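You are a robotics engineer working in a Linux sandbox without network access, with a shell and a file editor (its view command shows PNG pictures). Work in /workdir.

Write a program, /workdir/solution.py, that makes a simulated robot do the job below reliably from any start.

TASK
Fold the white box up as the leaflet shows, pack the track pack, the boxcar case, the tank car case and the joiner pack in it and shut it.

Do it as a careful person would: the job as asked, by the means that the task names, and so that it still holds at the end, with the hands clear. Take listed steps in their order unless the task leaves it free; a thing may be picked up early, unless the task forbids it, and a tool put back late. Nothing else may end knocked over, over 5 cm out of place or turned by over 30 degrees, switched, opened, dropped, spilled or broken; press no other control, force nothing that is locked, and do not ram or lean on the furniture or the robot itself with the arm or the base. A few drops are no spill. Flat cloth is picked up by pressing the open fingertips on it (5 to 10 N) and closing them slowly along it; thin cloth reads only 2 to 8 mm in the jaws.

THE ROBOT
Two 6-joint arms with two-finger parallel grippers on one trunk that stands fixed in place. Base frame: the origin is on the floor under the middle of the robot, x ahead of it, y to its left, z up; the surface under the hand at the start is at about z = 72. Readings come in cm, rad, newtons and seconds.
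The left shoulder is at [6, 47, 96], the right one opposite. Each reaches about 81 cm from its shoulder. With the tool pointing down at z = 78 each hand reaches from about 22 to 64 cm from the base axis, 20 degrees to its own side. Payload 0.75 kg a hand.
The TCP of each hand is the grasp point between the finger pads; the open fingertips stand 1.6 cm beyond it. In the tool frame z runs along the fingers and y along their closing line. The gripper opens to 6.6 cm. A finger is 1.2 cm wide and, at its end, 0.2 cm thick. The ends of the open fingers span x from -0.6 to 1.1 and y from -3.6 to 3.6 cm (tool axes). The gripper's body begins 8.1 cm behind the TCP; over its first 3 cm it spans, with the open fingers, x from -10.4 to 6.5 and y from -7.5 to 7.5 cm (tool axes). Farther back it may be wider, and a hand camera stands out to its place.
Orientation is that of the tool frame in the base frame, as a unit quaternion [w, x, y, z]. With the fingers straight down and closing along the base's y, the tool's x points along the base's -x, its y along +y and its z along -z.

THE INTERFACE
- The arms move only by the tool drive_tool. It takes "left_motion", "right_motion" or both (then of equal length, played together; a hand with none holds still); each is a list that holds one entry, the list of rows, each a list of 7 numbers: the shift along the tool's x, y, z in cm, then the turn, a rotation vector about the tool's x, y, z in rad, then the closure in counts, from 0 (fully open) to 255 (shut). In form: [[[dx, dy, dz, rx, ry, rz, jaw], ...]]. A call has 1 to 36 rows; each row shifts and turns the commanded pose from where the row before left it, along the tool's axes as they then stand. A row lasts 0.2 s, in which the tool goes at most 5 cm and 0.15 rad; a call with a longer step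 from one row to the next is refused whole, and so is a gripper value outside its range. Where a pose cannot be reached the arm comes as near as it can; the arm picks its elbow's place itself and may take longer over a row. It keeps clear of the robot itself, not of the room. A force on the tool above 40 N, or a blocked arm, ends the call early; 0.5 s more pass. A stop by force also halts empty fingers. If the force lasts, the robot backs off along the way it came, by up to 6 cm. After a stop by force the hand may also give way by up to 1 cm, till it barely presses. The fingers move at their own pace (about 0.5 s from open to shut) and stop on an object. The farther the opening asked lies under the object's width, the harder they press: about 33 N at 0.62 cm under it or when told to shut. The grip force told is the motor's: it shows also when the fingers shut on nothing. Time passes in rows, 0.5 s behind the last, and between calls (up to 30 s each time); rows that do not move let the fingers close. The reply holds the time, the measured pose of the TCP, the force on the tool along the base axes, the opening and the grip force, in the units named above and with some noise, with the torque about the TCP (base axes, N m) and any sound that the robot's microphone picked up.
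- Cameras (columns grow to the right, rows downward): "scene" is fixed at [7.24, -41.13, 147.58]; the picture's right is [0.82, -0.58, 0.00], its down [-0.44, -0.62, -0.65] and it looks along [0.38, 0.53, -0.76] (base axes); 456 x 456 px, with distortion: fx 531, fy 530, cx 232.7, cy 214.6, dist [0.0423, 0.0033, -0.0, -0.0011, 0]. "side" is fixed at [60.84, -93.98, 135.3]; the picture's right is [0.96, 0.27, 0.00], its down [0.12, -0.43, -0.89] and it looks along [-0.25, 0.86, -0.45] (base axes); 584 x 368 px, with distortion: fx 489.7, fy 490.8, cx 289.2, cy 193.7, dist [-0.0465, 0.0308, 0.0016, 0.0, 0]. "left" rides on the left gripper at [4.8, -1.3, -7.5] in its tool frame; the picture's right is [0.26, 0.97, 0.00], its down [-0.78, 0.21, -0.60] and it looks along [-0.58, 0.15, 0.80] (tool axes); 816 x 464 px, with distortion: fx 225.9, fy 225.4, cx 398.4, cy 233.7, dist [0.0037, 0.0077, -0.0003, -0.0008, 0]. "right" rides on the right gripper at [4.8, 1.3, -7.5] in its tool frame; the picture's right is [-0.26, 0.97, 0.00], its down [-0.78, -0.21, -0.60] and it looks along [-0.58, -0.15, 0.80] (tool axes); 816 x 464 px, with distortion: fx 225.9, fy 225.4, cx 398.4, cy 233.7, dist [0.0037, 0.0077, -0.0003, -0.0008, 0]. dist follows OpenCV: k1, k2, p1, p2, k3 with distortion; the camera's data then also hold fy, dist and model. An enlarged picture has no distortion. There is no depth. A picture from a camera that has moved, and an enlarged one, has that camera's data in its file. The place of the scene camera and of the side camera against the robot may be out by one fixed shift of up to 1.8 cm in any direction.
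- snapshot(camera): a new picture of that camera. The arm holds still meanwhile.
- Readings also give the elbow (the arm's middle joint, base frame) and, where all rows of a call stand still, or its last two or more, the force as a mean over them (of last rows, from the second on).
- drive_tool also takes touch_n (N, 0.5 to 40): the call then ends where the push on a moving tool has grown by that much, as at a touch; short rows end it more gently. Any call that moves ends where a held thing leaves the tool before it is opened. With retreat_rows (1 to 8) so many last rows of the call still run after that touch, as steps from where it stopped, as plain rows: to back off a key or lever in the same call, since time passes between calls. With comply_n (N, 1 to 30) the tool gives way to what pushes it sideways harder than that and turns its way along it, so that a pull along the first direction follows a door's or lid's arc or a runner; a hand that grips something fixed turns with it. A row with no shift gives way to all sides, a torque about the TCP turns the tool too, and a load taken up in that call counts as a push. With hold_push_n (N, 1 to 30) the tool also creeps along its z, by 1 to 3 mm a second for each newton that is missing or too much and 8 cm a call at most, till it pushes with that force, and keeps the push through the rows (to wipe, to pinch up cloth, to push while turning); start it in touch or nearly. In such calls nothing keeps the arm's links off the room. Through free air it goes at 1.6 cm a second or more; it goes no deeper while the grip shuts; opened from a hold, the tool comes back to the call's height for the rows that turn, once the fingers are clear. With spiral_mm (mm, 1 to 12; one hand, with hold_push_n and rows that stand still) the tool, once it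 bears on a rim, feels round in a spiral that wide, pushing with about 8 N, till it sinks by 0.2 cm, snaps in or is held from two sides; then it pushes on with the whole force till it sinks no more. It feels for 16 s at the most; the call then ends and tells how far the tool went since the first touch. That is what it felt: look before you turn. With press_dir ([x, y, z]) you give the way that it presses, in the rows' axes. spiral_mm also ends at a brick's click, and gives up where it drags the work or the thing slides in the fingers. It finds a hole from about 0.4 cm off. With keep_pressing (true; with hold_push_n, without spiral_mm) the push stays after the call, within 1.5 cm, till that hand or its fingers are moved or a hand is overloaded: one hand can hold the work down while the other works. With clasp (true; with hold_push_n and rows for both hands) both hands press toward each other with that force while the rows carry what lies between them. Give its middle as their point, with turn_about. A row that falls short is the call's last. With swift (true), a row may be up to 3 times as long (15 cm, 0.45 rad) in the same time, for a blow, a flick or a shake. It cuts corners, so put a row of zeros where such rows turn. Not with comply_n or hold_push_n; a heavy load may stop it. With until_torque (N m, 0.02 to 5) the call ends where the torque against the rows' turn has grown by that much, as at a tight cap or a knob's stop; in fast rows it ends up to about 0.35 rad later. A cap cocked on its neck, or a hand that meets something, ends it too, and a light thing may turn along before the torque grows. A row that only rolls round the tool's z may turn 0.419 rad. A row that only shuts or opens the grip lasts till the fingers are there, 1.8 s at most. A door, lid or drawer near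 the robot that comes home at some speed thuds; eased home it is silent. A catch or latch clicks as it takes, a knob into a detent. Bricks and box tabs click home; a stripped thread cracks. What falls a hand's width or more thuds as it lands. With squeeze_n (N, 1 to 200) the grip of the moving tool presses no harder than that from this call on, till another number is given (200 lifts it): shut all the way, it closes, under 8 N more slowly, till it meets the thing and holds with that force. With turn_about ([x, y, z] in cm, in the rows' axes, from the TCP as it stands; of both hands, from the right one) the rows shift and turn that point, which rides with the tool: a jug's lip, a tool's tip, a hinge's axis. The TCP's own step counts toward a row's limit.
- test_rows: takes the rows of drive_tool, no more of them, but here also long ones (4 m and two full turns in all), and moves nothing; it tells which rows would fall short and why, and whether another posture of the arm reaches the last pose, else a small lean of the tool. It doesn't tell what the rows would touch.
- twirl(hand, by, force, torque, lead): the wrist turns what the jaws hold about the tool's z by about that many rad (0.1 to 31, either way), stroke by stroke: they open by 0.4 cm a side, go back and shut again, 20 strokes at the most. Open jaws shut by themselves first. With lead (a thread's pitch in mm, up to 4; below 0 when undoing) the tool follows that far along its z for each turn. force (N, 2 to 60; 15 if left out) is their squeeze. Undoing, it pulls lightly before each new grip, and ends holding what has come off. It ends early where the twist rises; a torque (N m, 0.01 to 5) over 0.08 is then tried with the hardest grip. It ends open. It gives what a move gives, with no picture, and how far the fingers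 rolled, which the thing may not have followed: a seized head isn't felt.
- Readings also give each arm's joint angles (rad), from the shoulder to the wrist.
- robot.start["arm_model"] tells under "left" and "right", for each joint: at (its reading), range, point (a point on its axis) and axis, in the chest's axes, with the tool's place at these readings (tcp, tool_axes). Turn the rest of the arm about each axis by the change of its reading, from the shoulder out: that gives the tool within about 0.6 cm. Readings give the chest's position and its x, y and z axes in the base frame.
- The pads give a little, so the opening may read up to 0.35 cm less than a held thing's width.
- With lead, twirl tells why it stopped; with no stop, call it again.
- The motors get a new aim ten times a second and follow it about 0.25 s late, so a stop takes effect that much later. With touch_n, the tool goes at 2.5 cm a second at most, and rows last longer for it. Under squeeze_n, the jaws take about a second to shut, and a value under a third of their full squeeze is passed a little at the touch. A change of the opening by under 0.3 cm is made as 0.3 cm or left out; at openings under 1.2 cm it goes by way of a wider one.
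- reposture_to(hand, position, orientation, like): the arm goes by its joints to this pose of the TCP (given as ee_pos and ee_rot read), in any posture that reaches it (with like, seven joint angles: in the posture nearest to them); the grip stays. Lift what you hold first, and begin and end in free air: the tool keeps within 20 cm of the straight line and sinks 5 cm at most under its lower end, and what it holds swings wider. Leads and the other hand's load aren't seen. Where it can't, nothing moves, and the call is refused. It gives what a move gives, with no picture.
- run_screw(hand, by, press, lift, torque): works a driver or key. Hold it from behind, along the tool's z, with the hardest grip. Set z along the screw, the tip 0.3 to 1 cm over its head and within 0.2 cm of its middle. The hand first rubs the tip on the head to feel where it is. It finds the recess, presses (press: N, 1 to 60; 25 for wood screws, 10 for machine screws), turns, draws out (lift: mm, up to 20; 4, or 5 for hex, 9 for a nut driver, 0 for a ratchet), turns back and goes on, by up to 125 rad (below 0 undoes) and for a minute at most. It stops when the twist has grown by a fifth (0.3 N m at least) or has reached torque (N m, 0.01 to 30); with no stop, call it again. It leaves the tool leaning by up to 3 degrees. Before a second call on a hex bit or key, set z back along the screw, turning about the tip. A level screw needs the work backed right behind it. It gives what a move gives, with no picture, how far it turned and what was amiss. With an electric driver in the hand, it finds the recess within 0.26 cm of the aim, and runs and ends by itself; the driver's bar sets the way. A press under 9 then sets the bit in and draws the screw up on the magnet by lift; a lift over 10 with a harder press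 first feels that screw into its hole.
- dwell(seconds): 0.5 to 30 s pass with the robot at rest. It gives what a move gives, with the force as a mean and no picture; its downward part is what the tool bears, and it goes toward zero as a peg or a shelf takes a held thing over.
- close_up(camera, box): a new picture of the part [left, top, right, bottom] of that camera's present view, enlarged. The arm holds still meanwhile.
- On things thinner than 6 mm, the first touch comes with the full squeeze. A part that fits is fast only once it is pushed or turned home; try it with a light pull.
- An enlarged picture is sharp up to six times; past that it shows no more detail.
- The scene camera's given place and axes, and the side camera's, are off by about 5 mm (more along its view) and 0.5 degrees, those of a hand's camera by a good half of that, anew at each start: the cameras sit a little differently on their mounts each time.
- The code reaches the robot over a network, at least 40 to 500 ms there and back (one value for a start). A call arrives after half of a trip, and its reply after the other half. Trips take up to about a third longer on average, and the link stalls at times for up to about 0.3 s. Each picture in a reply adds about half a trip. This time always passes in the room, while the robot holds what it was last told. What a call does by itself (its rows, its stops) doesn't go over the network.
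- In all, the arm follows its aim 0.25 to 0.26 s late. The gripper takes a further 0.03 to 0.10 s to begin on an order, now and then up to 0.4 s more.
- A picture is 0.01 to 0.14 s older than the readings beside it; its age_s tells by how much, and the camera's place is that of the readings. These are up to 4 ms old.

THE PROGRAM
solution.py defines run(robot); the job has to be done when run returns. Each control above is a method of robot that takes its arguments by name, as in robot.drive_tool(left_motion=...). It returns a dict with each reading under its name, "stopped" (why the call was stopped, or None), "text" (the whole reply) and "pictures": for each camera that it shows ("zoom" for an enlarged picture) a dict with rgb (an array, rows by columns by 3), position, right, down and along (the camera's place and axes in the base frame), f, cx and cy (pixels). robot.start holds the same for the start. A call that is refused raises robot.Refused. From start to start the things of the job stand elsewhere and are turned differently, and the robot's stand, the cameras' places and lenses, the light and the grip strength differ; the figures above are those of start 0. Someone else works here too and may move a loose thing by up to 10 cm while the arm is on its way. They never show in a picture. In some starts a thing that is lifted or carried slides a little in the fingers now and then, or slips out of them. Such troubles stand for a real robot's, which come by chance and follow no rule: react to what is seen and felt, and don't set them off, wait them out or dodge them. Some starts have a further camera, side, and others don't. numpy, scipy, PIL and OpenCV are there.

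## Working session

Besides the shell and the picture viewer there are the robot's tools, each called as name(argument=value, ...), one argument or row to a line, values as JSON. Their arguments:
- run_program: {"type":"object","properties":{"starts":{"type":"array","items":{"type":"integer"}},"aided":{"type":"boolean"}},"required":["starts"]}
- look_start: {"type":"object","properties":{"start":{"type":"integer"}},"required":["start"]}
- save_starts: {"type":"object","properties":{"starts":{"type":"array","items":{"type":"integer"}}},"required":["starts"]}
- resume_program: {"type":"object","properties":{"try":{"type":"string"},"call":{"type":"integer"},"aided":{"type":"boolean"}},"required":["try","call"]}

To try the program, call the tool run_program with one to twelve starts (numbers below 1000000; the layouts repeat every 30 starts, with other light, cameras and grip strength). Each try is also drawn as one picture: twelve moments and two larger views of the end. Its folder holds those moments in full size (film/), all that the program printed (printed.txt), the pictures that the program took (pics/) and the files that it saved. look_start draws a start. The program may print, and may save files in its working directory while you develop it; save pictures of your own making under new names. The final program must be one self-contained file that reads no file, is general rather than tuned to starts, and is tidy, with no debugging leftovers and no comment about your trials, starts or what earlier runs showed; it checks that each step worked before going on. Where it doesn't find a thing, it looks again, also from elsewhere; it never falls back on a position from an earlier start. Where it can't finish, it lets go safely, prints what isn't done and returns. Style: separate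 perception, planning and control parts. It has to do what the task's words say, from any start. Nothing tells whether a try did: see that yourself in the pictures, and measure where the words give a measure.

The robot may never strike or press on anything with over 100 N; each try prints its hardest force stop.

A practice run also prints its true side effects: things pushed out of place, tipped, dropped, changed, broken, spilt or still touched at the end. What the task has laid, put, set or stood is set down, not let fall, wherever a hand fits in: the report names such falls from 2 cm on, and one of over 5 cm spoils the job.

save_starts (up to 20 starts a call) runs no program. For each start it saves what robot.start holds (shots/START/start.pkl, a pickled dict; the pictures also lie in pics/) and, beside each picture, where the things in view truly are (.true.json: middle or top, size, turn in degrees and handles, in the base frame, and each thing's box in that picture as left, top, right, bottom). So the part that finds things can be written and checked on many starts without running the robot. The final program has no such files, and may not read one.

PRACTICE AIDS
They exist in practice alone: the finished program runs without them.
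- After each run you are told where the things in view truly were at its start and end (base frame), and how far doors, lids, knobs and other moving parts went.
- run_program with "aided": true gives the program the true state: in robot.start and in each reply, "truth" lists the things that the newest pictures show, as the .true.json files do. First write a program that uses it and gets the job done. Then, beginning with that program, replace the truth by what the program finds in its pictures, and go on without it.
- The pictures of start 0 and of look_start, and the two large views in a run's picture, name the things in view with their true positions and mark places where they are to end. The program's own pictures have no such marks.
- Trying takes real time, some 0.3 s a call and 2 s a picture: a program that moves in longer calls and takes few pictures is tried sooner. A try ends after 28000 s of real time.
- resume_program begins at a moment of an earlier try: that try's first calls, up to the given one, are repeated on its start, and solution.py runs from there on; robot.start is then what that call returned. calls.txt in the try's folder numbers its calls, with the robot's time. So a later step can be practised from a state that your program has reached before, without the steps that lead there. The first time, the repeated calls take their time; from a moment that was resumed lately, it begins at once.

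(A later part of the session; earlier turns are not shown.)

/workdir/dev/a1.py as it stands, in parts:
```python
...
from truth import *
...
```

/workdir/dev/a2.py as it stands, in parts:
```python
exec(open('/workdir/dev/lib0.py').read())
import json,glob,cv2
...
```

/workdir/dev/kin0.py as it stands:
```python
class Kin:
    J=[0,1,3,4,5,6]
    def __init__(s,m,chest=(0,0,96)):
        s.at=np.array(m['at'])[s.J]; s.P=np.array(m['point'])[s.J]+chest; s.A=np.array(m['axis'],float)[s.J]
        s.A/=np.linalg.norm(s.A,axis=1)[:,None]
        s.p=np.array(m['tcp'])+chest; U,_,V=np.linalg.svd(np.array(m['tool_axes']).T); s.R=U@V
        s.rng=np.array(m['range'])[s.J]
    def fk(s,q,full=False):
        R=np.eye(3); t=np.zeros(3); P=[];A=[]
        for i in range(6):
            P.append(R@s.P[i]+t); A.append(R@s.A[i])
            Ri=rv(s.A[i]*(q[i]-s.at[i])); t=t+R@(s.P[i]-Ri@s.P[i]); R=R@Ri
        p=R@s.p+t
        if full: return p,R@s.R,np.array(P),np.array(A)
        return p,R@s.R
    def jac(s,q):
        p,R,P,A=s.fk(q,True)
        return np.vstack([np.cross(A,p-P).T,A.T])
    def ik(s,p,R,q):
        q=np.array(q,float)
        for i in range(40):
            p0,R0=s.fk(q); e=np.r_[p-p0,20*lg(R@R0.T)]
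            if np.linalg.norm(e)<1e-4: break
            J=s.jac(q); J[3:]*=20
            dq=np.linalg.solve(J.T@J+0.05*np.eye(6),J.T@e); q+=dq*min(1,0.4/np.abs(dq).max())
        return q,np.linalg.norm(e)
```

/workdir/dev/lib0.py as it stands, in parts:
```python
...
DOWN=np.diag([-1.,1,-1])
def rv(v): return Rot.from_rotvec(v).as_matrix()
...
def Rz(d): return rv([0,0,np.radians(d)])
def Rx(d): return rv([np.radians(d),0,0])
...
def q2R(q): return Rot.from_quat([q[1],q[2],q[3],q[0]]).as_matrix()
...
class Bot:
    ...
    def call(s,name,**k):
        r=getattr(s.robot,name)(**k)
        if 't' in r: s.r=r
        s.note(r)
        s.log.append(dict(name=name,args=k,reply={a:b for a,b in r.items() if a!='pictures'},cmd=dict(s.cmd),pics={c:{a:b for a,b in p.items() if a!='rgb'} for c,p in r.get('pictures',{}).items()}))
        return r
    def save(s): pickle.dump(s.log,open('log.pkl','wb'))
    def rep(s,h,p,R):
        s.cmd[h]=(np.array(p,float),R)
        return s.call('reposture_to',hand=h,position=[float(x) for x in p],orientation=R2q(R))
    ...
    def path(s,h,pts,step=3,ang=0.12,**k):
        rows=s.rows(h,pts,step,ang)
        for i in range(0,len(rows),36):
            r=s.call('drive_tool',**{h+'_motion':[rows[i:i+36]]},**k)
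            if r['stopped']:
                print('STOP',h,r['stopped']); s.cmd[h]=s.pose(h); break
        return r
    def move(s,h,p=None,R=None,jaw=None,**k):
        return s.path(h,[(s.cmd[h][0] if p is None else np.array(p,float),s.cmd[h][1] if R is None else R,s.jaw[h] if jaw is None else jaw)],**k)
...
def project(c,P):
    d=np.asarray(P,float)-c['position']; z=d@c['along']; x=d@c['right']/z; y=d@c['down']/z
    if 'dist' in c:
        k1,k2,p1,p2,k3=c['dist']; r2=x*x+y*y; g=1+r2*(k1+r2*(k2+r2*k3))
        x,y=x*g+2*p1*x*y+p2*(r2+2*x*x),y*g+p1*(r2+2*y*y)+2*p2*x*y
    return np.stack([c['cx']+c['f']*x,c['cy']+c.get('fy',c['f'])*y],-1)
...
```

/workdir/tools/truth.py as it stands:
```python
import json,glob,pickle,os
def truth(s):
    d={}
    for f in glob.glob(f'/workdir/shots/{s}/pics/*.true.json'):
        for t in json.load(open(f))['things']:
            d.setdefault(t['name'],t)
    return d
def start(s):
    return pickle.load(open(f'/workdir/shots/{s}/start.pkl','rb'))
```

View /workdir/pics/t.png

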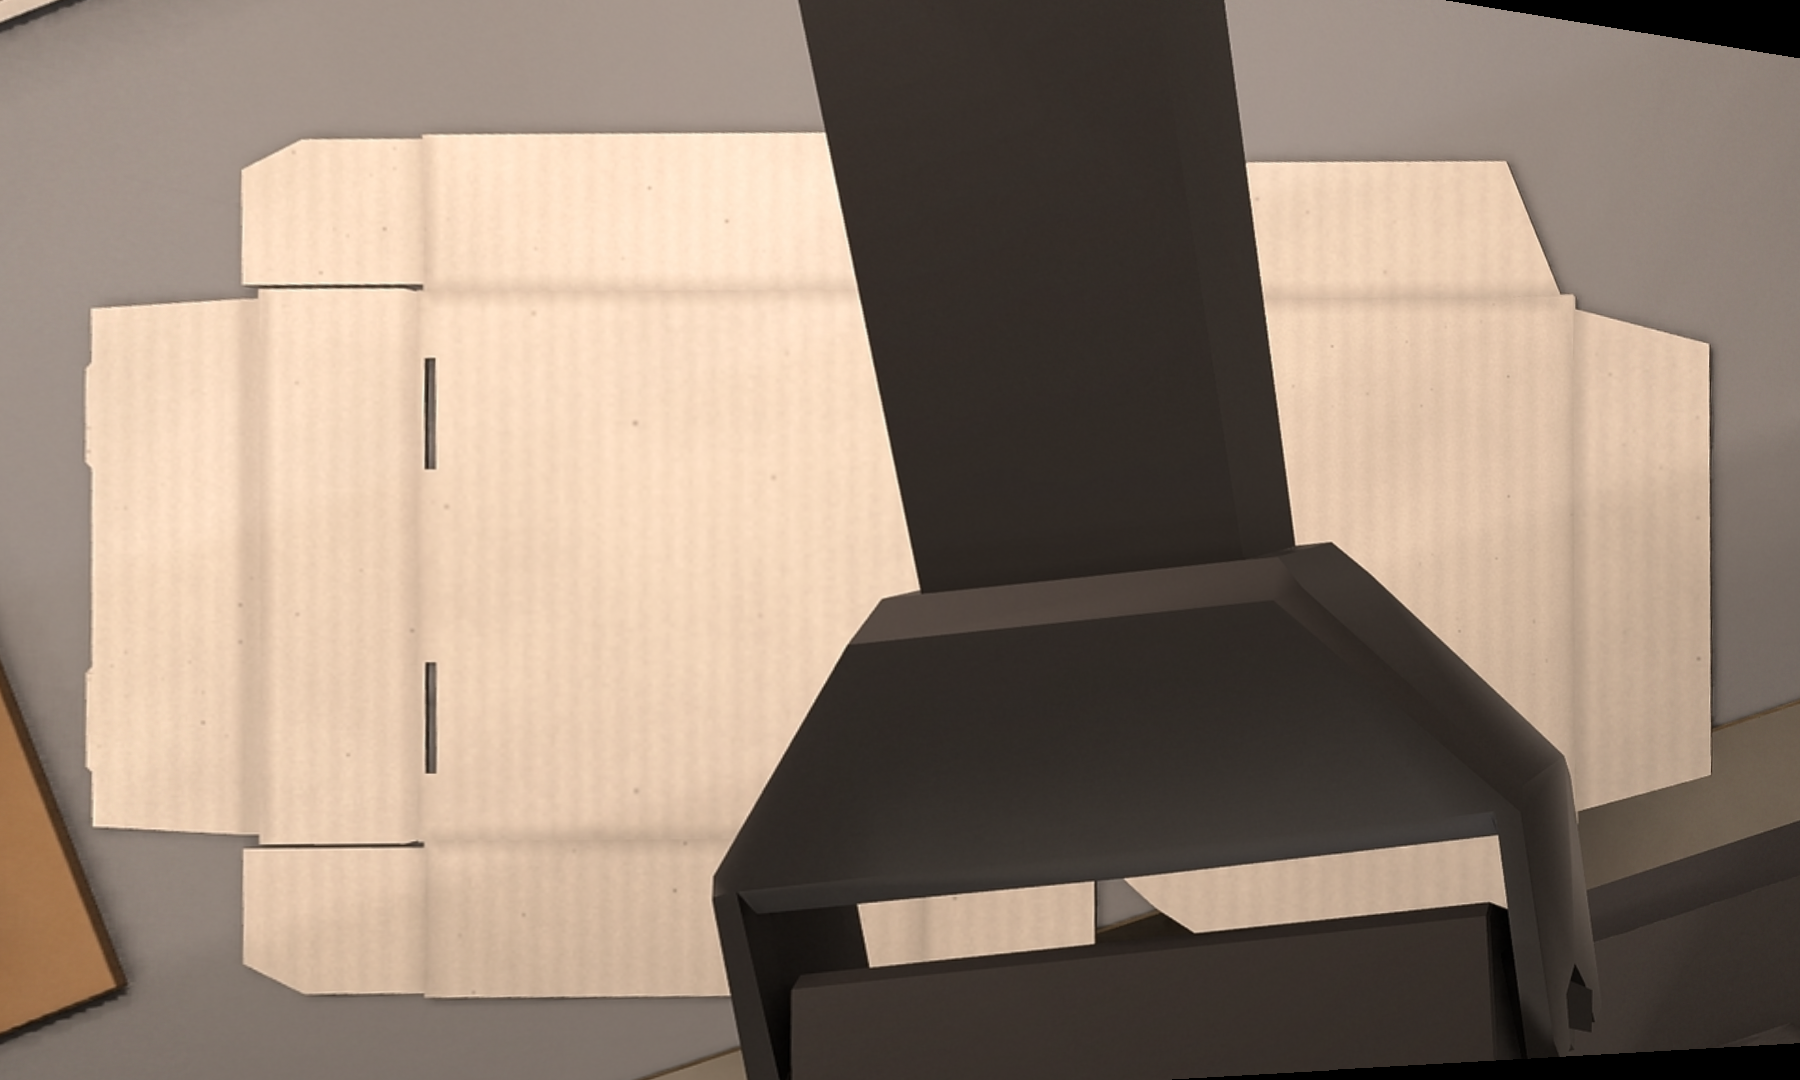

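View /workdir/pics/t2.png

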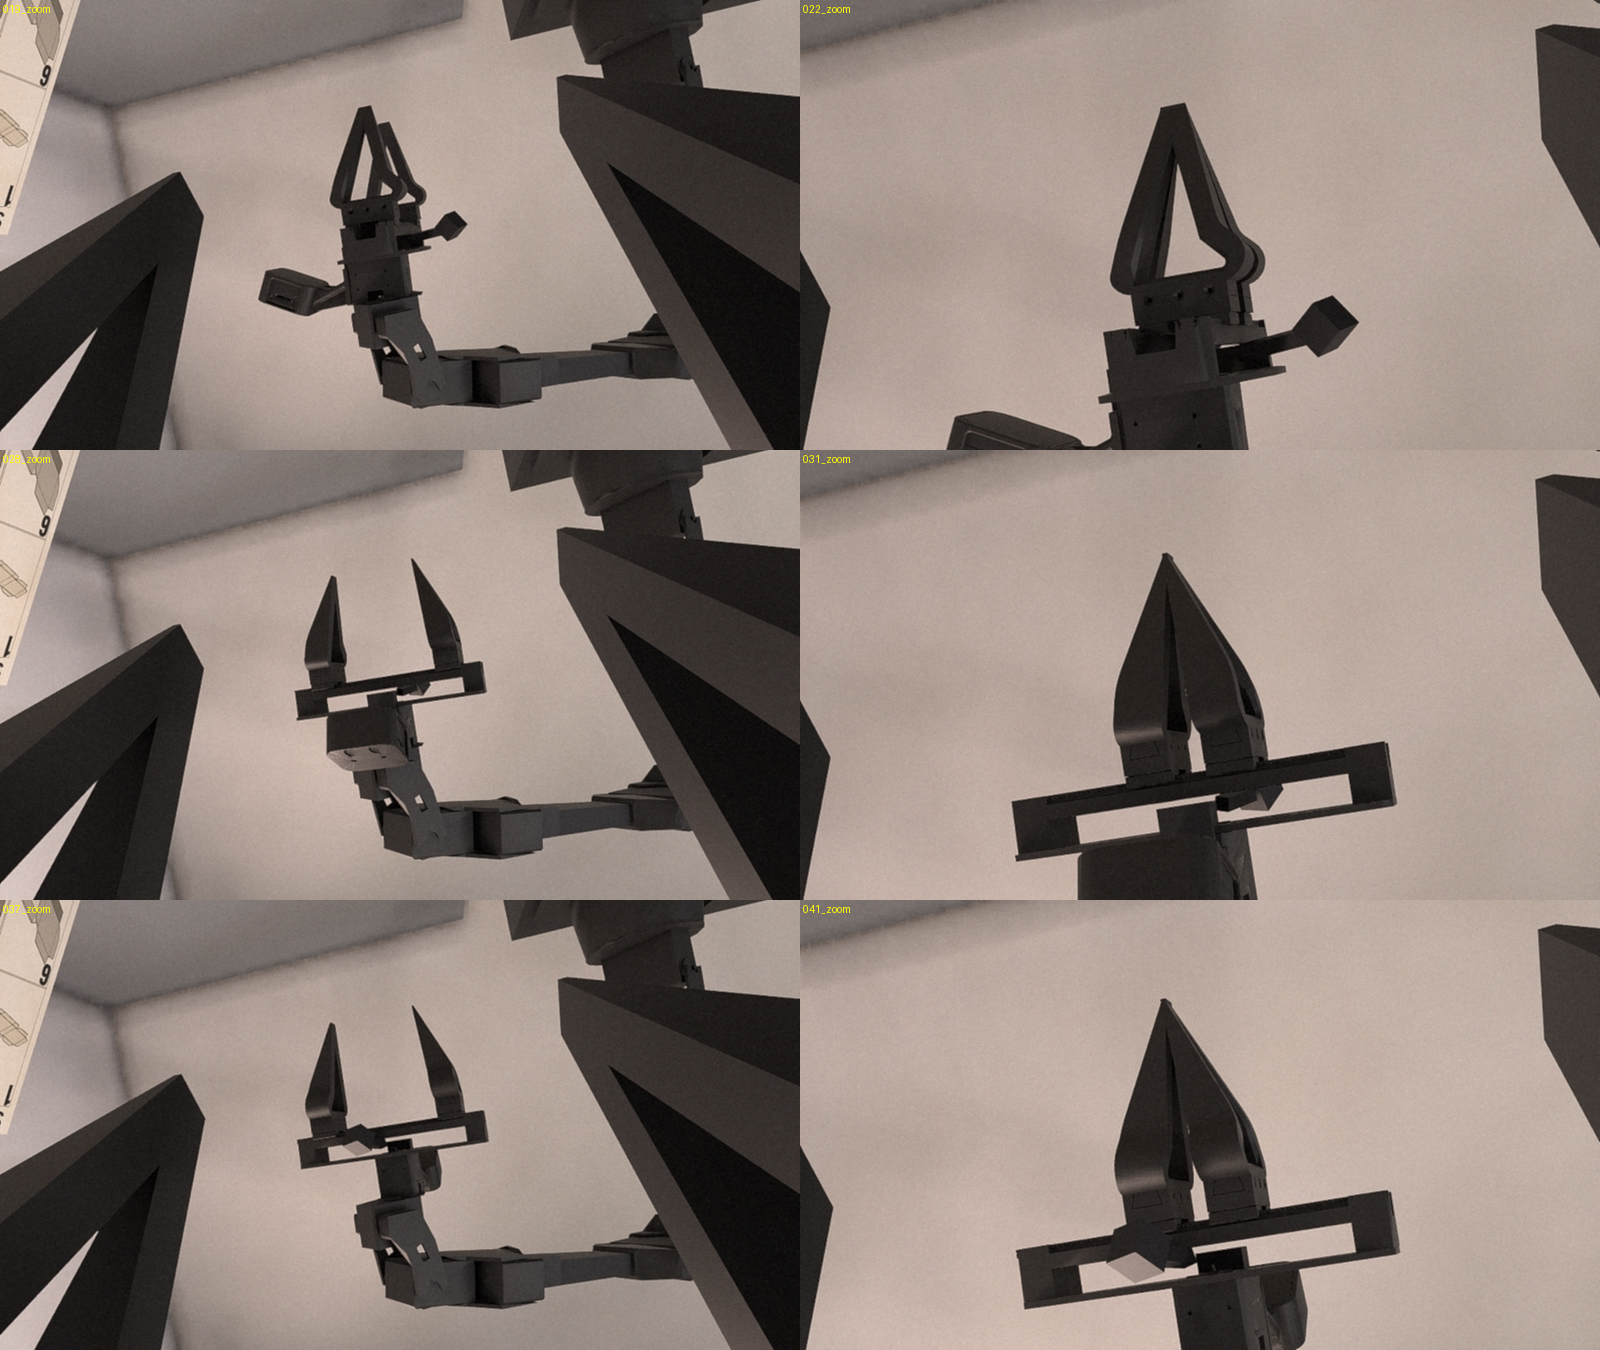

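```bash
cd /workdir
cat > dev/a3.py <<'E'
exec(open('/workdir/dev/lib0.py').read())
import sys,cv2; sys.path.insert(0,'/workdir/tools')
from truth import *
def top(c,z,S=3):
    y,x=np.meshgrid(np.arange(80*S,-60*S,-1)/S,np.arange(95*S,-5*S,-1)/S)
    px=project(c,np.stack([x,y,0*x+z],-1)).astype(np.float32)
    im=cv2.remap(c['rgb'],px[...,0],px[...,1],cv2.INTER_LINEAR)
    im=(255*(im/255.)**0.7).astype(np.uint8)
    for X in range(0,95,10): cv2.line(im,(0,(95-X)*S),(12,(95-X)*S),(255,255,0)); cv2.putText(im,str(X),(13,(95-X)*S+4),0,0.33,(255,255,0))
    for Y in range(-60,80,20): cv2.putText(im,str(Y),((80-Y)*S-5,10),0,0.33,(255,255,0))
    return im
ims=[]
for s in (2,5,6,11,14,19,25,16,20,24,8,13):
    im=top(start(s)['pictures']['scene'],72); cv2.putText(im,'s%d'%s,(380,290),0,0.5,(0,255,0)); ims.append(im)
for s in (2,14,19,25):
    im=top(start(s)['pictures']['scene'],83.3); cv2.putText(im,'s%d z83'%s,(340,290),0,0.5,(0,255,0)); ims.append(im)
W=np.vstack([np.hstack(ims[i:i+4]) for i in range(0,16,4)])
cv2.imwrite('/workdir/pics/t.png',W[:,:,::-1])
E
python3 dev/a3.py
```

```text
(no output)
```

View /workdir/pics/t.png

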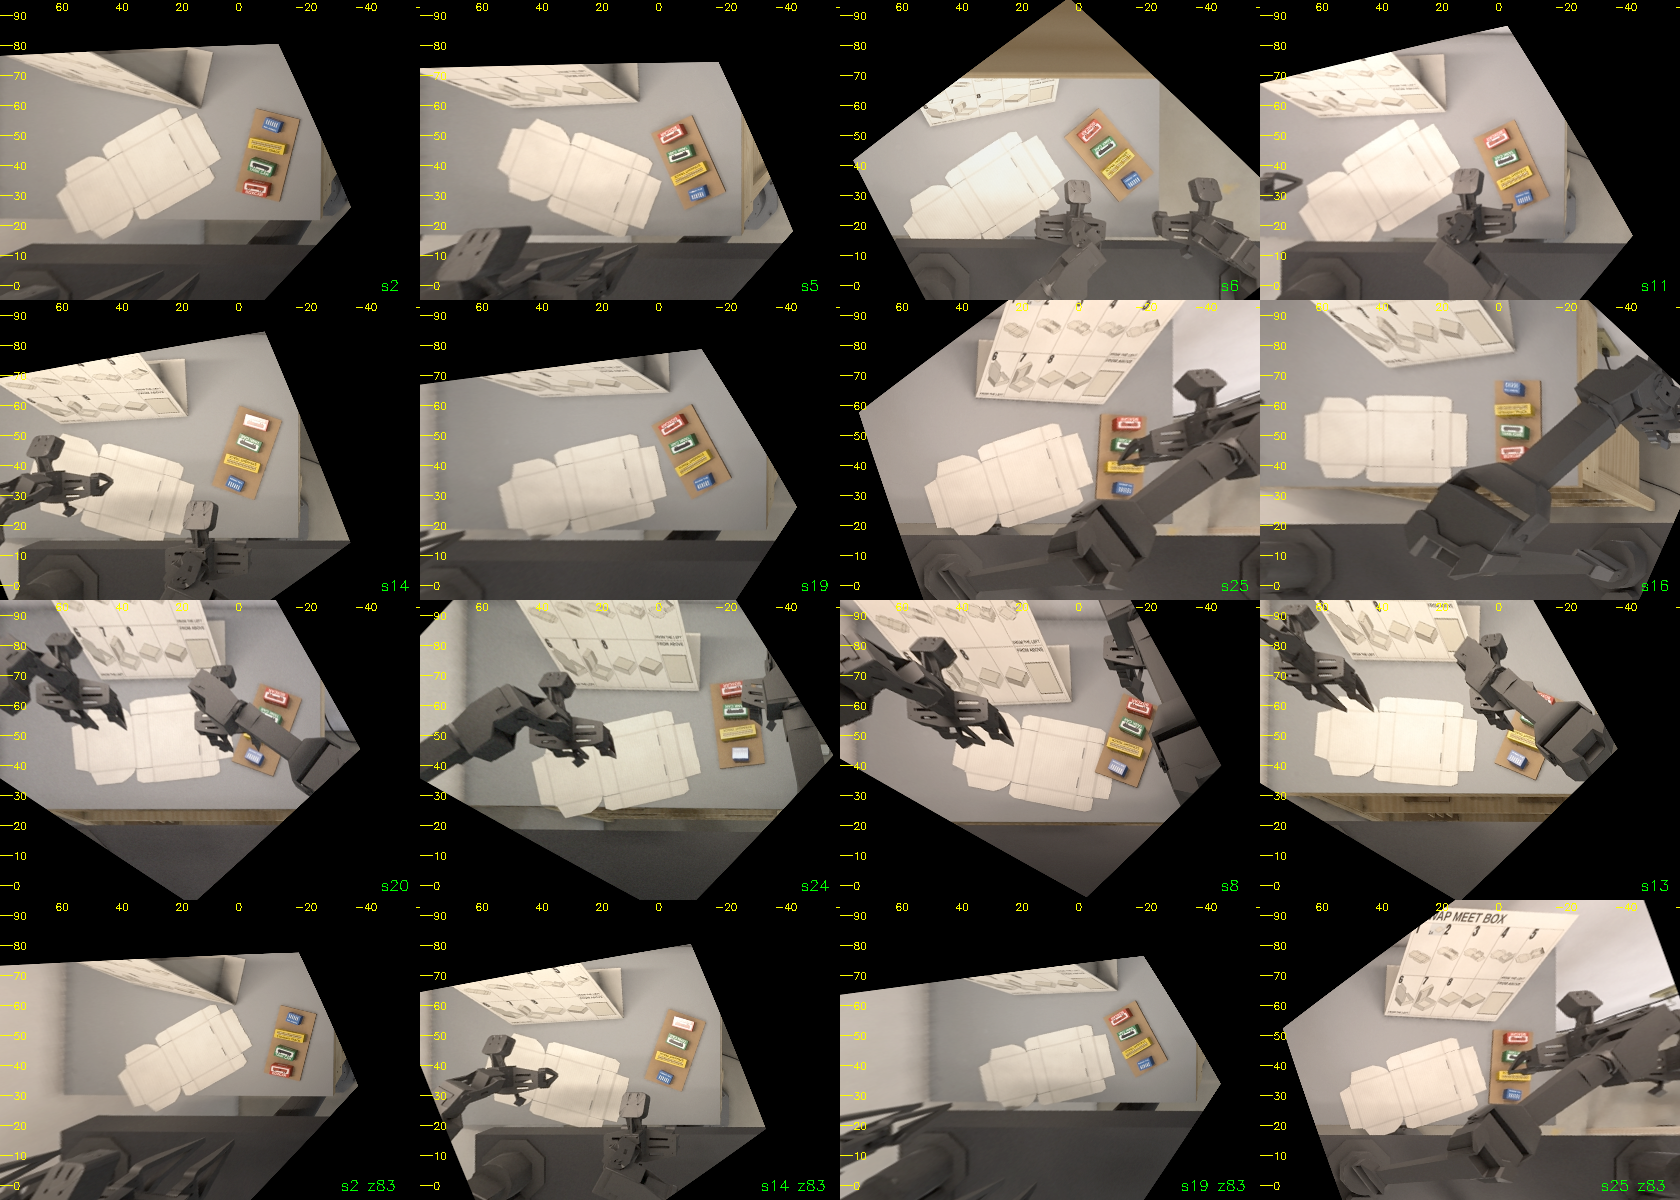

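```bash
cd /workdir
cat > dev/box0.py <<'E'
import cv2
from scipy import ndimage
CARD=0.16
def mirror(poly): return [(-u,v) for u,v in poly]
def sym(half): return half+mirror(half)[::-1]
WING=[(8.8,13.95),(10.6,14.3),(12.2,15.5),(13.5,17.5),(13.5,27.85),(8.95,29.6),(8.8,29.6)]
FEAR=[(9.37,-8.22),(14.2,-8.22),(14.2,-12.3),(13.2,-14.3),(9.37,-14.3)]
BEAR=[(9.37,8.22),(14.2,8.22),(14.2,12.0),(13.2,13.9),(9.37,13.9)]
SIDE=[(9.1,-8.22),(14.35,-8.22),(14.35,8.22),(9.1,8.22)]
# name: parent, pivot (u,v), axis (u,v), outline
PANELS={
 'floor':(None,None,None,sym([(9.1,-8.45),(9.1,8.45)])),
 'rside':('floor',(9.1,0),(0,-1),SIDE),
 'lside':('floor',(-9.1,0),(0,1),mirror(SIDE)),
 'rfear':('rside',(0,-8.22),(-1,0),FEAR),
 'lfear':('lside',(0,-8.22),(-1,0),mirror(FEAR)),
 'rbear':('rside',(0,8.22),(1,0),BEAR),
 'lbear':('lside',(0,8.22),(1,0),mirror(BEAR)),
 'front':('floor',(0,-8.45),(-1,0),sym([(9.22,-8.45),(9.22,-13.65)])),
 'top':('front',(0,-13.65),(-1,0),sym([(8.93,-13.65),(8.93,-14.13)])),
 'inner':('top',(0,-14.13),(-1,0),sym([(8.9,-14.13),(8.6,-19.28),(6.8,-19.28),(6.6,-19.47),(3.5,-19.47),(3.3,-19.28)])),
 'back':('floor',(0,8.45),(1,0),sym([(9.22,8.45),(9.22,13.69)])),
 'lid':('back',(0,13.69),(1,0),sym([(8.8,13.69),(8.8,30.0)])),
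 'rwing':('lid',(8.8,0),(0,-1),WING),
 'lwing':('lid',(-8.8,0),(0,1),mirror(WING)),
 'tuck':('lid',(0,30.0),(1,0),sym([(8.55,30.0),(7.3,34.6)])),
}
E
cat > dev/a4.py <<'E'
exec(open('/workdir/dev/lib0.py').read());exec(open('/workdir/dev/box0.py').read())
import json,glob
from scipy.optimize import least_squares
def load(f):
    c=json.load(open(f[:-4]+'.json')); c={k:(np.array(v) if isinstance(v,list) else v) for k,v in c.items()}
    c['rgb']=cv2.imread(f)[:,:,::-1].copy(); return c
def outline():
    pts=[];nrm=[]
    polys=[np.array(p[3],np.float32) for p in PANELS.values()]
    for poly in polys:
        for a,b in zip(poly,np.roll(poly,-1,0)):
            L=np.linalg.norm(b-a); n=np.array([b[1]-a[1],a[0]-b[0]])/L
            for s in np.arange(0.4,L-0.3,0.6):
                p=a+(b-a)*s/L
                ins=[any(cv2.pointPolygonTest(q,tuple(map(float,p+k*n*0.7)),False)>0 for q in polys) for k in(1,-1)]
                if ins[0]!=ins[1]: pts.append([*p,0.13]); nrm.append([*(n if ins[1] else -n),0])
    return np.array(pts),np.array(nrm)
OP,ON=outline()
def moved(c,x,about):
    R=rv(x[3:]); d=dict(c); d['position']=about+R@(c['position']-about)+x[:3]
    for k in('right','down','along'): d[k]=R@c[k]
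    return d
def fit(c,P,N,about,x=None,reach=(30,20,12,8,4,3,3)):
    g=np.log(cv2.GaussianBlur(c['rgb'].astype(np.float32),(0,0),0.8).mean(2)+5)
    H,W=g.shape; x=np.zeros(6) if x is None else x
    for r in reach:
        d=moved(c,x,about); ok=(P-d['position'])@d['along']>3
        p=project(d,P); T=np.cross(N,[0,0,1]); t=project(d,P+0.05*T)-p; n=np.stack([t[:,1],-t[:,0]],1); n/=np.linalg.norm(n,axis=1)[:,None]
        n*=np.sign(((project(d,P+0.05*N)-p)*n).sum(1))[:,None]
        ok&=(p[:,0]>3)&(p[:,0]<W-4)&(p[:,1]>3)&(p[:,1]<H-4)
        s=np.arange(-r-2,r+2.1,0.5); q=p[:,None]+s[None,:,None]*n[:,None]
        v=ndimage.map_coordinates(g,[q[...,1],q[...,0]],order=1,mode='nearest')
        gr=(v[:,:-4]-v[:,4:])*(v[:,4:]>np.log(55)); k=gr.argmax(1); i=np.arange(len(k)); ok&=(gr[i,k]>0.1)&(k>0)&(k<gr.shape[1]-1)
        k=np.clip(k,1,gr.shape[1]-2); a,b,e=gr[i,k-1],gr[i,k],gr[i,k+1]; off=s[2:-2][k]+0.25*(a-e)/np.minimum(a-2*b+e,-1e-6)
        tgt=(p+off[:,None]*n)[ok]
        f=lambda x: np.r_[((project(moved(c,x,about),P[ok])-tgt)*n[ok]).sum(1),x[:3]/1,x[3:]/0.06]
        x=least_squares(f,x,loss='cauchy',f_scale=max(0.5,r/5),x_scale=[1,1,1,.05,.05,.05]).x
    return x,ok.sum(),np.median(np.abs(f(x)))
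if __name__=='__main__':
    Rb=Rz(-7.0); cb=np.array([40.9,17.2,72.0])
    P=OP@Rb.T+cb; N=ON@Rb.T
    L=pickle.load(open('/workdir/runs/006_start0/log.pkl','rb'))
    fs=sorted(glob.glob('/workdir/runs/006_start0/pics/*left.png'))[1:]
    es=[(L[i-1],e) for i,e in enumerate(L) if 'left' in e['pics']]
    S=20
    u,v=np.meshgrid(np.arange(-18*S,18*S)/S,np.arange(-22*S,38*S)/S)
    G=np.stack([u,v,0*u+.13],-1)@Rb.T+cb; acc=np.zeros(u.shape+(3,));w=np.zeros(u.shape); out=[]
    x0=None
    for f,(pre,e) in list(zip(fs,es))[::-1]:
        c=load(f); tcp=np.array(pre['reply']['left_ee_pos'])
        x,n,m=fit(c,P,N,tcp,x0); 
        if x0 is None: x0=x
        print(f[-12:],tcp,x[:3],np.degrees(x[3:]),n,round(m,2)); out.append((pre['reply'],c['position'],x,n,m))
        d=moved(c,x,tcp); px=project(d,G).astype(np.float32); im=cv2.remap(c['rgb'],px[...,0],px[...,1],cv2.INTER_LINEAR)
        ww=cv2.erode((im.mean(2)>60).astype(np.uint8),np.ones((9,9)))*((G-d['position'])@d['along']>3)/np.linalg.norm(G-d['position'],axis=-1)**4*(m<0.5)
        acc+=im*ww[...,None]; w+=ww
    im=(acc/np.maximum(w,1e-16)[...,None]).astype(np.uint8)
    for p in OP: cv2.circle(im,(int(round((p[0]+18)*S)),int(round((p[1]+22)*S))),1,(255,0,0),-1)
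    cv2.imwrite('/workdir/pics/t.png',np.rot90(im)[:,:,::-1]); pickle.dump(out,open('/workdir/dev/err6.pkl','wb'))
E
python3 dev/a4.py
```

```text
062_left.png [ 35.58  29.73 103.87] [-0.12 -0.46  0.3 ] [ 1.69 -0.99 -1.  ] 182 0.25
060_left.png [ 35.91  24.22 104.01] [-4.92  0.74 -3.44] [  1.15 -10.34  -0.98] 138 0.4
057_left.png [44.47 29.69 85.45] [-0.07 -0.35  0.12] [ 1.33 -0.91 -1.88] 98 0.26
055_left.png [38.77 24.56 93.36] [-0.35 -0.27  0.33] [ 0.71 -1.26 -2.04] 137 0.16
053_left.png [44.93 19.55 94.21] [-0.12 -0.44 -0.05] [ 1.43 -1.14 -1.31] 142 0.22
048_left.png [38.9  29.35 91.36] [-0.08 -0.48  0.12] [ 1.58 -1.02 -1.51] 121 0.3
045_left.png [35.93 28.69 89.52] [-0.17 -0.18  0.04] [ 1.18 -1.19 -1.82] 128 0.16
043_left.png [38.54 13.99 86.76] [-0.11 -0.35 -0.06] [ 0.8  -1.11 -1.53] 136 0.24
041_left.png [37.38 13.48 90.2 ] [-0.02 -0.05  0.08] [ 0.62 -0.86 -1.87] 122 0.16
036_left.png [34.86 26.52 94.39] [-0.01  0.07  0.08] [ 1.07 -0.72 -1.29] 193 0.21
033_left.png [40.68 16.98 89.67] [-0.15 -0.27  0.07] [ 0.75 -1.03 -1.55] 136 0.19
031_left.png [40.   27.71 95.96] [-3.17 -0.05 -1.44] [ 2.38 -7.75 -1.05] 107 0.58
029_left.png [41.84 17.96 86.18] [-0.1  -0.44 -0.1 ] [ 1.19 -1.17 -1.45] 108 0.23
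024_left.png [41.18 18.11 97.15] [-0.14 -0.42  0.06] [ 1.06 -1.05 -1.11] 154 0.3
021_left.png [37.11 18.51 85.01] [-0.22 -0.23 -0.09] [ 0.87 -1.06 -1.57] 146 0.31
019_left.png [43.92 10.83 93.85] [-0.24 -0.12 -0.17] [ 0.82 -1.27 -1.04] 165 0.19
017_left.png [41.21 24.75 91.27] [0.08 0.02 0.19] [ 0.9  -0.73 -1.74] 171 0.14
012_left.png [41.47 15.45 86.11] [-0.25 -0.2  -0.09] [ 0.89 -1.27 -1.9 ] 138 0.24
```

View /workdir/pics/t.png

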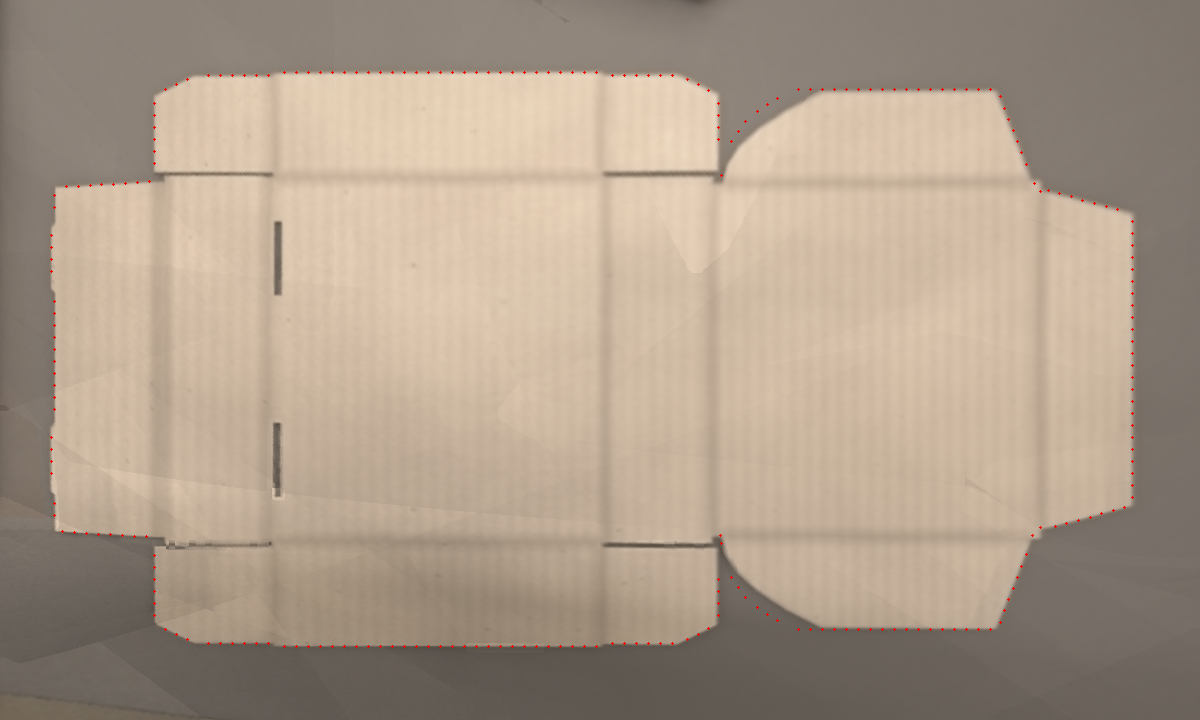

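```bash
cd /workdir; sed -i 's/^WING=.*/WING=[(8.8,14.1),(9.8,14.4),(10.7,15.0),(12.0,16.5),(13.45,19.0),(13.45,27.85),(8.95,29.6),(8.8,29.6)]/' dev/box0.py
cat > dev/e3.py <<'E'
def run(robot):
    b=Bot(robot); rng=np.random.default_rng(0)
    K={h:Kin(robot.start['arm_model'][h]) for h in('left','right')}
    try:
        for h,sg in(('right',-1),('left',1)):
            b.rep(h,[36,25*sg,95],DOWN)
        for h,sg in(('right',-1),('left',1)):
            k=K[h]; q=np.array(b.r[h+'_joint angles'])[k.J]; n=0
            while n<14:
                p=np.array([38,12*sg,90])+rng.uniform(-1,1,3)*[10,16,4]
                R=rv(rng.uniform(-1,1,3)*[.4,.3,.6])@Rx(-25*sg)@DOWN
                q2,e=k.ik(p,R,q)
                if e>0.01 or q2[2]<0.35 or abs(q2[4])<0.3: continue
                q=q2;n+=1
                b.move(h,p,R)
                for amp in (0.06,0.06,0.02):
                    q=q+amp*rng.choice([-1,1],6)
                    b.move(h,*k.fk(q))
            b.move(h,[36,30*sg,95],DOWN)
    finally: b.save()
E
cat dev/lib0.py dev/kin0.py dev/e3.py > solution.py
```

```text
(no output)
```

run_program(
  starts=[13,16],
)

```text
start 13: the program ran to its end; ended at 177 s after 116 calls; force stops 0; side effects: none; picture: runs/008_start13/film.png
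truly, at the start (base frame, cm): white box middle [48.8, 28.7, 72.1], turned -4.0 degrees; track pack middle [48.5, -7.9, 73.5], turned 70.0 degrees; white box inside top [48.8, 28.8, 72.2], turned -4.0 degrees; boxcar case middle [61.4, -13.3, 73.6], turned 71.0 degrees; tank car case middle [54.9, -10.6, 73.6], turned 64.0 degrees; joiner pack middle [42.0, -5.3, 73.6], turned 62.0 degrees; packing board middle [51.7, -9.3, 72.3], turned 68.0 degrees; white box left front ear middle [36.4, 18.4, 72.1], turned to -0.0 degrees (shut 90.0, open 0.0); white box left side middle [37.1, 29.5, 72.1], turned to -0.0 degrees (shut 90.0, open 0.0); white box front wall middle [48.0, 17.6, 72.1], turned to -0.0 degrees (shut 90.0, open 0.0); white box wall top middle [47.8, 14.8, 72.1], turned to -0.0 degrees (shut 90.0, open 0.0); white box inner wall middle [47.6, 12.0, 72.1], turned to 0.0 degrees (shut 90.0, open 0.0); white box left back ear middle [38.0, 40.4, 72.1], turned to 0.0 degrees (shut 90.0, open 0.0); white box back wall middle [49.6, 39.7, 72.1], turned to -0.0 degrees (shut 90.0, open 0.0); white box right front ear middle [59.7, 16.7, 72.1], turned to -0.0 degrees (shut 90.0, open 0.0); white box right side middle [60.5, 27.8, 72.1], turned to -0.0 degrees (shut 90.0, open 0.0)
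truly, at the end (base frame, cm): white box middle [48.8, 28.7, 72.1], turned -4.0 degrees; track pack middle [48.5, -7.9, 73.5], turned 70.0 degrees; white box inside top [48.8, 28.8, 72.2], turned -4.0 degrees; boxcar case middle [61.4, -13.3, 73.6], turned 71.0 degrees; tank car case middle [54.9, -10.6, 73.6], turned 64.0 degrees; joiner pack middle [42.0, -5.3, 73.6], turned 62.0 degrees; white box left side middle [37.1, 29.5, 72.1], turned to -0.0 degrees (shut 90.0, open 0.0); white box left back ear middle [38.0, 40.4, 72.1], turned to 0.0 degrees (shut 90.0, open 0.0); white box left front ear middle [36.4, 18.4, 72.1], turned to -0.0 degrees (shut 90.0, open 0.0); white box back wall middle [49.6, 39.7, 72.1], turned to -0.0 degrees (shut 90.0, open 0.0); white box front wall middle [48.0, 17.6, 72.1], turned to -0.0 degrees (shut 90.0, open 0.0); white box wall top middle [47.8, 14.8, 72.1], turned to -0.0 degrees (shut 90.0, open 0.0); white box inner wall middle [47.6, 12.0, 72.1], turned to 0.0 degrees (shut 90.0, open 0.0); white box left lid wing middle [39.6, 51.5, 72.1], turned to 0.0 degrees (shut 90.0, open 0.0); white box right side middle [60.5, 27.8, 72.1], turned to -0.0 degrees (shut 90.0, open 0.0); white box lid middle [50.4, 50.4, 72.1], turned to 0.0 degrees (shut 90.0, open 0.0)
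truly, parts that move: white box left front ear turns from 90 (shut) to 0 (open) degrees: -0 at the start, -0 to -0 on the way, -0 at the end; white box left side turns from 90 (shut) to 0 (open) degrees: -0 at the start, -0 to -0 on the way, -0 at the end; white box front wall turns from 90 (shut) to 0 (open) degrees: -0 at the start, -0 to -0 on the way, -0 at the end; white box wall top turns from 90 (shut) to 0 (open) degrees: -0 at the start, -0 to -0 on the way, -0 at the end; white box inner wall turns from 90 (shut) to 0 (open) degrees: 0 at the start, 0 to 0 on the way, 0 at the end; white box left back ear turns from 90 (shut) to 0 (open) degrees: 0 at the start, 0 to 0 on the way, 0 at the end; white box back wall turns from 90 (shut) to 0 (open) degrees: -0 at the start, -0 to -0 on the way, -0 at the end; white box right front ear turns from 90 (shut) to 0 (open) degrees: -0 at the start, -0 to -0 on the way, -0 at the end

start 16: the program ran to its end; ended at 162 s after 116 calls; force stops 0; side effects: none; picture: runs/008_start16/film.png
truly, at the start (base frame, cm): white box middle [47.1, 30.4, 72.1], turned -1.0 degrees; track pack middle [55.5, -6.2, 73.5], turned -88.0 degrees; white box inside top [47.1, 30.6, 72.2], turned -1.0 degrees; boxcar case middle [41.5, -6.3, 73.6], turned -87.0 degrees; tank car case middle [48.5, -6.3, 73.6], turned -94.0 degrees; joiner pack middle [62.5, -6.2, 73.6], turned -96.0 degrees; white box back wall middle [47.3, 41.5, 72.1], turned to -0.0 degrees (shut 90.0, open 0.0); white box left back ear middle [35.7, 41.7, 72.1], turned to 0.0 degrees (shut 90.0, open 0.0); white box left side middle [35.4, 30.7, 72.1], turned to 0.0 degrees (shut 90.0, open 0.0); white box right back ear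 middle [59.0, 41.2, 72.1], turned to 0.0 degrees (shut 90.0, open 0.0); white box lid middle [47.6, 52.2, 72.1], turned to 0.0 degrees (shut 90.0, open 0.0); white box right side middle [58.8, 30.2, 72.1], turned to 0.0 degrees (shut 90.0, open 0.0); white box left lid wing middle [36.8, 52.8, 72.1], turned to 0.0 degrees (shut 90.0, open 0.0); white box front wall middle [46.8, 19.4, 72.1], turned to -0.0 degrees (shut 90.0, open 0.0); white box right lid wing middle [58.4, 52.3, 72.1], turned to 0.0 degrees (shut 90.0, open 0.0); white box left front ear middle [35.2, 19.6, 72.1], turned to -0.0 degrees (shut 90.0, open 0.0)
truly, at the end (base frame, cm): white box middle [47.1, 30.4, 72.1], turned -1.0 degrees; track pack middle [55.5, -6.2, 73.5], turned -88.0 degrees; white box inside top [47.1, 30.6, 72.2], turned -1.0 degrees; boxcar case middle [41.5, -6.3, 73.6], turned -87.0 degrees; tank car case middle [48.5, -6.3, 73.6], turned -94.0 degrees; joiner pack middle [62.5, -6.2, 73.6], turned -96.0 degrees; white box left side middle [35.4, 30.7, 72.1], turned to 0.0 degrees (shut 90.0, open 0.0); white box left front ear middle [35.2, 19.6, 72.1], turned to -0.0 degrees (shut 90.0, open 0.0); white box left back ear middle [35.7, 41.7, 72.1], turned to 0.0 degrees (shut 90.0, open 0.0); white box front wall middle [46.8, 19.4, 72.1], turned to -0.0 degrees (shut 90.0, open 0.0); white box wall top middle [46.8, 16.5, 72.1], turned to -0.0 degrees (shut 90.0, open 0.0); white box back wall middle [47.3, 41.5, 72.1], turned to -0.0 degrees (shut 90.0, open 0.0); white box inner wall middle [46.7, 13.7, 72.1], turned to -0.0 degrees (shut 90.0, open 0.0); white box right side middle [58.8, 30.2, 72.1], turned to 0.0 degrees (shut 90.0, open 0.0); white box left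 lid wing middle [36.8, 52.8, 72.1], turned to 0.0 degrees (shut 90.0, open 0.0); white box right front ear middle [58.5, 19.0, 72.1], turned to -0.0 degrees (shut 90.0, open 0.0)
truly, parts that move: white box back wall turns from 90 (shut) to 0 (open) degrees: -0 at the start, -0 to -0 on the way, -0 at the end; white box left back ear turns from 90 (shut) to 0 (open) degrees: 0 at the start, 0 to 0 on the way, 0 at the end; white box left side turns from 90 (shut) to 0 (open) degrees: 0 at the start, 0 to 0 on the way, 0 at the end; white box right back ear turns from 90 (shut) to 0 (open) degrees: 0 at the start, 0 to 0 on the way, 0 at the end; white box lid turns from 90 (shut) to 0 (open) degrees: 0 at the start, 0 to 0 on the way, 0 at the end; white box right side turns from 90 (shut) to 0 (open) degrees: 0 at the start, 0 to 0 on the way, 0 at the end; white box left lid wing turns from 90 (shut) to 0 (open) degrees: 0 at the start, 0 to 0 on the way, 0 at the end; white box front wall turns from 90 (shut) to 0 (open) degrees: -0 at the start, -0 to -0 on the way, -0 at the end
```

```bash
cd /workdir; cat > dev/a5.py <<'E'
exec(open('/workdir/dev/lib0.py').read()); exec(open('/workdir/dev/kin0.py').read())
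import sys; sys.path.insert(0,'/workdir/tools')
from truth import *
np.set_printoptions(precision=1,suppress=True,linewidth=200)
def feats(K,q):
    p,R,P,A=K.fk(q,True); g=np.array([0,0,-1.])
    # levers of unit weights at elbow, wrist, tcp, and tool x offset
    out=[]
    for j in range(6):
        f=lambda d: np.cross(d,g)@A[j]
        up=f(P[2]-P[1])/30 if j<=1 else 0; fore=f(P[4]-P[2])/30 if j<=2 else 0
        out.append([up,fore,f(R[:,2]),f(R[:,0])])
    return np.array(out)
for s in (13,16):
  L=pickle.load(open(f'/workdir/runs/008_start{s}/log.pkl','rb'))
  for h in('left','right'):
    K=Kin(start(s)['arm_model'][h]); D=[];F=[];S=[];M=[];prev=None;FF=[]
    for e in L:
        r=e['reply']
        if h+'_motion' not in e['args']: continue
        q=np.array(r[h+'_joint angles'])[K.J]
        qm,_=K.ik(np.array(r[h+'_ee_pos']),q2R(r[h+'_ee_rot']),q); qc,er=K.ik(*e['cmd'][h],q)
        if prev is not None and np.abs(qc-prev).max()<0.07 and np.abs(qc-prev).min()>0.05:
            D.append((qm-qc)*1000);F.append(feats(K,qm));S.append(np.sign(qc-prev))
        prev=qc
    D,F,S=map(np.array,(D,F,S)); print(s,h,len(D))
    for j in range(6):
        X=np.c_[F[:,j],S[:,j],np.ones(len(D))]
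        c=np.linalg.solve(X.T@X+0.01*np.diag([1,1,1,1,0,30]),X.T@D[:,j]); print('  ',j,c,'res %.1f'%np.std(X@c-D[:,j]))
E
python3 dev/a5.py
```

```text
13 left 28
   0 [ 0.   0.   0.   0.  -2.5  0.6] res 2.9
   1 [ 19.    2.1   8.6  -5.2 -12.4  -2.7] res 2.3
   2 [ 0.  18.4 -5.9  6.2 -9.7  2.8] res 2.4
   3 [ 0.   0.   7.2 -0.1 -3.3 -1.1] res 5.2
   4 [ 0.   0.   7.  -4.2 -2.4 -3.5] res 3.6
   5 [ 0.   0.   0.  -5.7 -7.6  0.4] res 5.8
13 right 28
   0 [ 0.   0.   0.   0.  -3.4  0.2] res 2.2
   1 [ 27.3   1.8   1.6   6.7 -14.7   3.1] res 2.1
   2 [  0.    6.8   3.  -10.6 -11.3  -3. ] res 4.3
   3 [ 0.   0.   7.6  1.3 -3.3  0.5] res 3.9
   4 [ 0.   0.   3.   6.5 -4.5  3.9] res 4.0
   5 [ 0.   0.   0.  -1.8 -6.6  0.7] res 4.6
16 left 28
   0 [ 0.   0.   0.   0.  -3.2  0.4] res 2.7
   1 [ 16.7   6.4   8.3  -5.7 -11.5  -4. ] res 2.7
   2 [ 0.   7.5 -4.4  3.3 -8.4  6.7] res 5.4
   3 [ 0.   0.   5.9  7.2 -2.7  1.6] res 5.8
   4 [ 0.   0.  16.7 -6.7 -2.  -2.8] res 4.2
   5 [ 0.   0.   0.  -6.5 -4.8  0.5] res 7.2
16 right 28
   0 [ 0.   0.   0.   0.  -3.4  0.5] res 2.7
   1 [ 10.9  10.2  -1.2   1.8 -12.4   3.9] res 3.2
   2 [ 0.  10.1  5.2 -1.6 -9.6  0.8] res 5.1
   3 [ 0.   0.   6.9 -2.9 -2.9 -0.4] res 3.8
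   4 [ 0.   0.  -4.1  6.3 -4.1  1.7] res 4.7
   5 [ 0.   0.  -0.  -1.2 -4.8 -0.4] res 4.9
```

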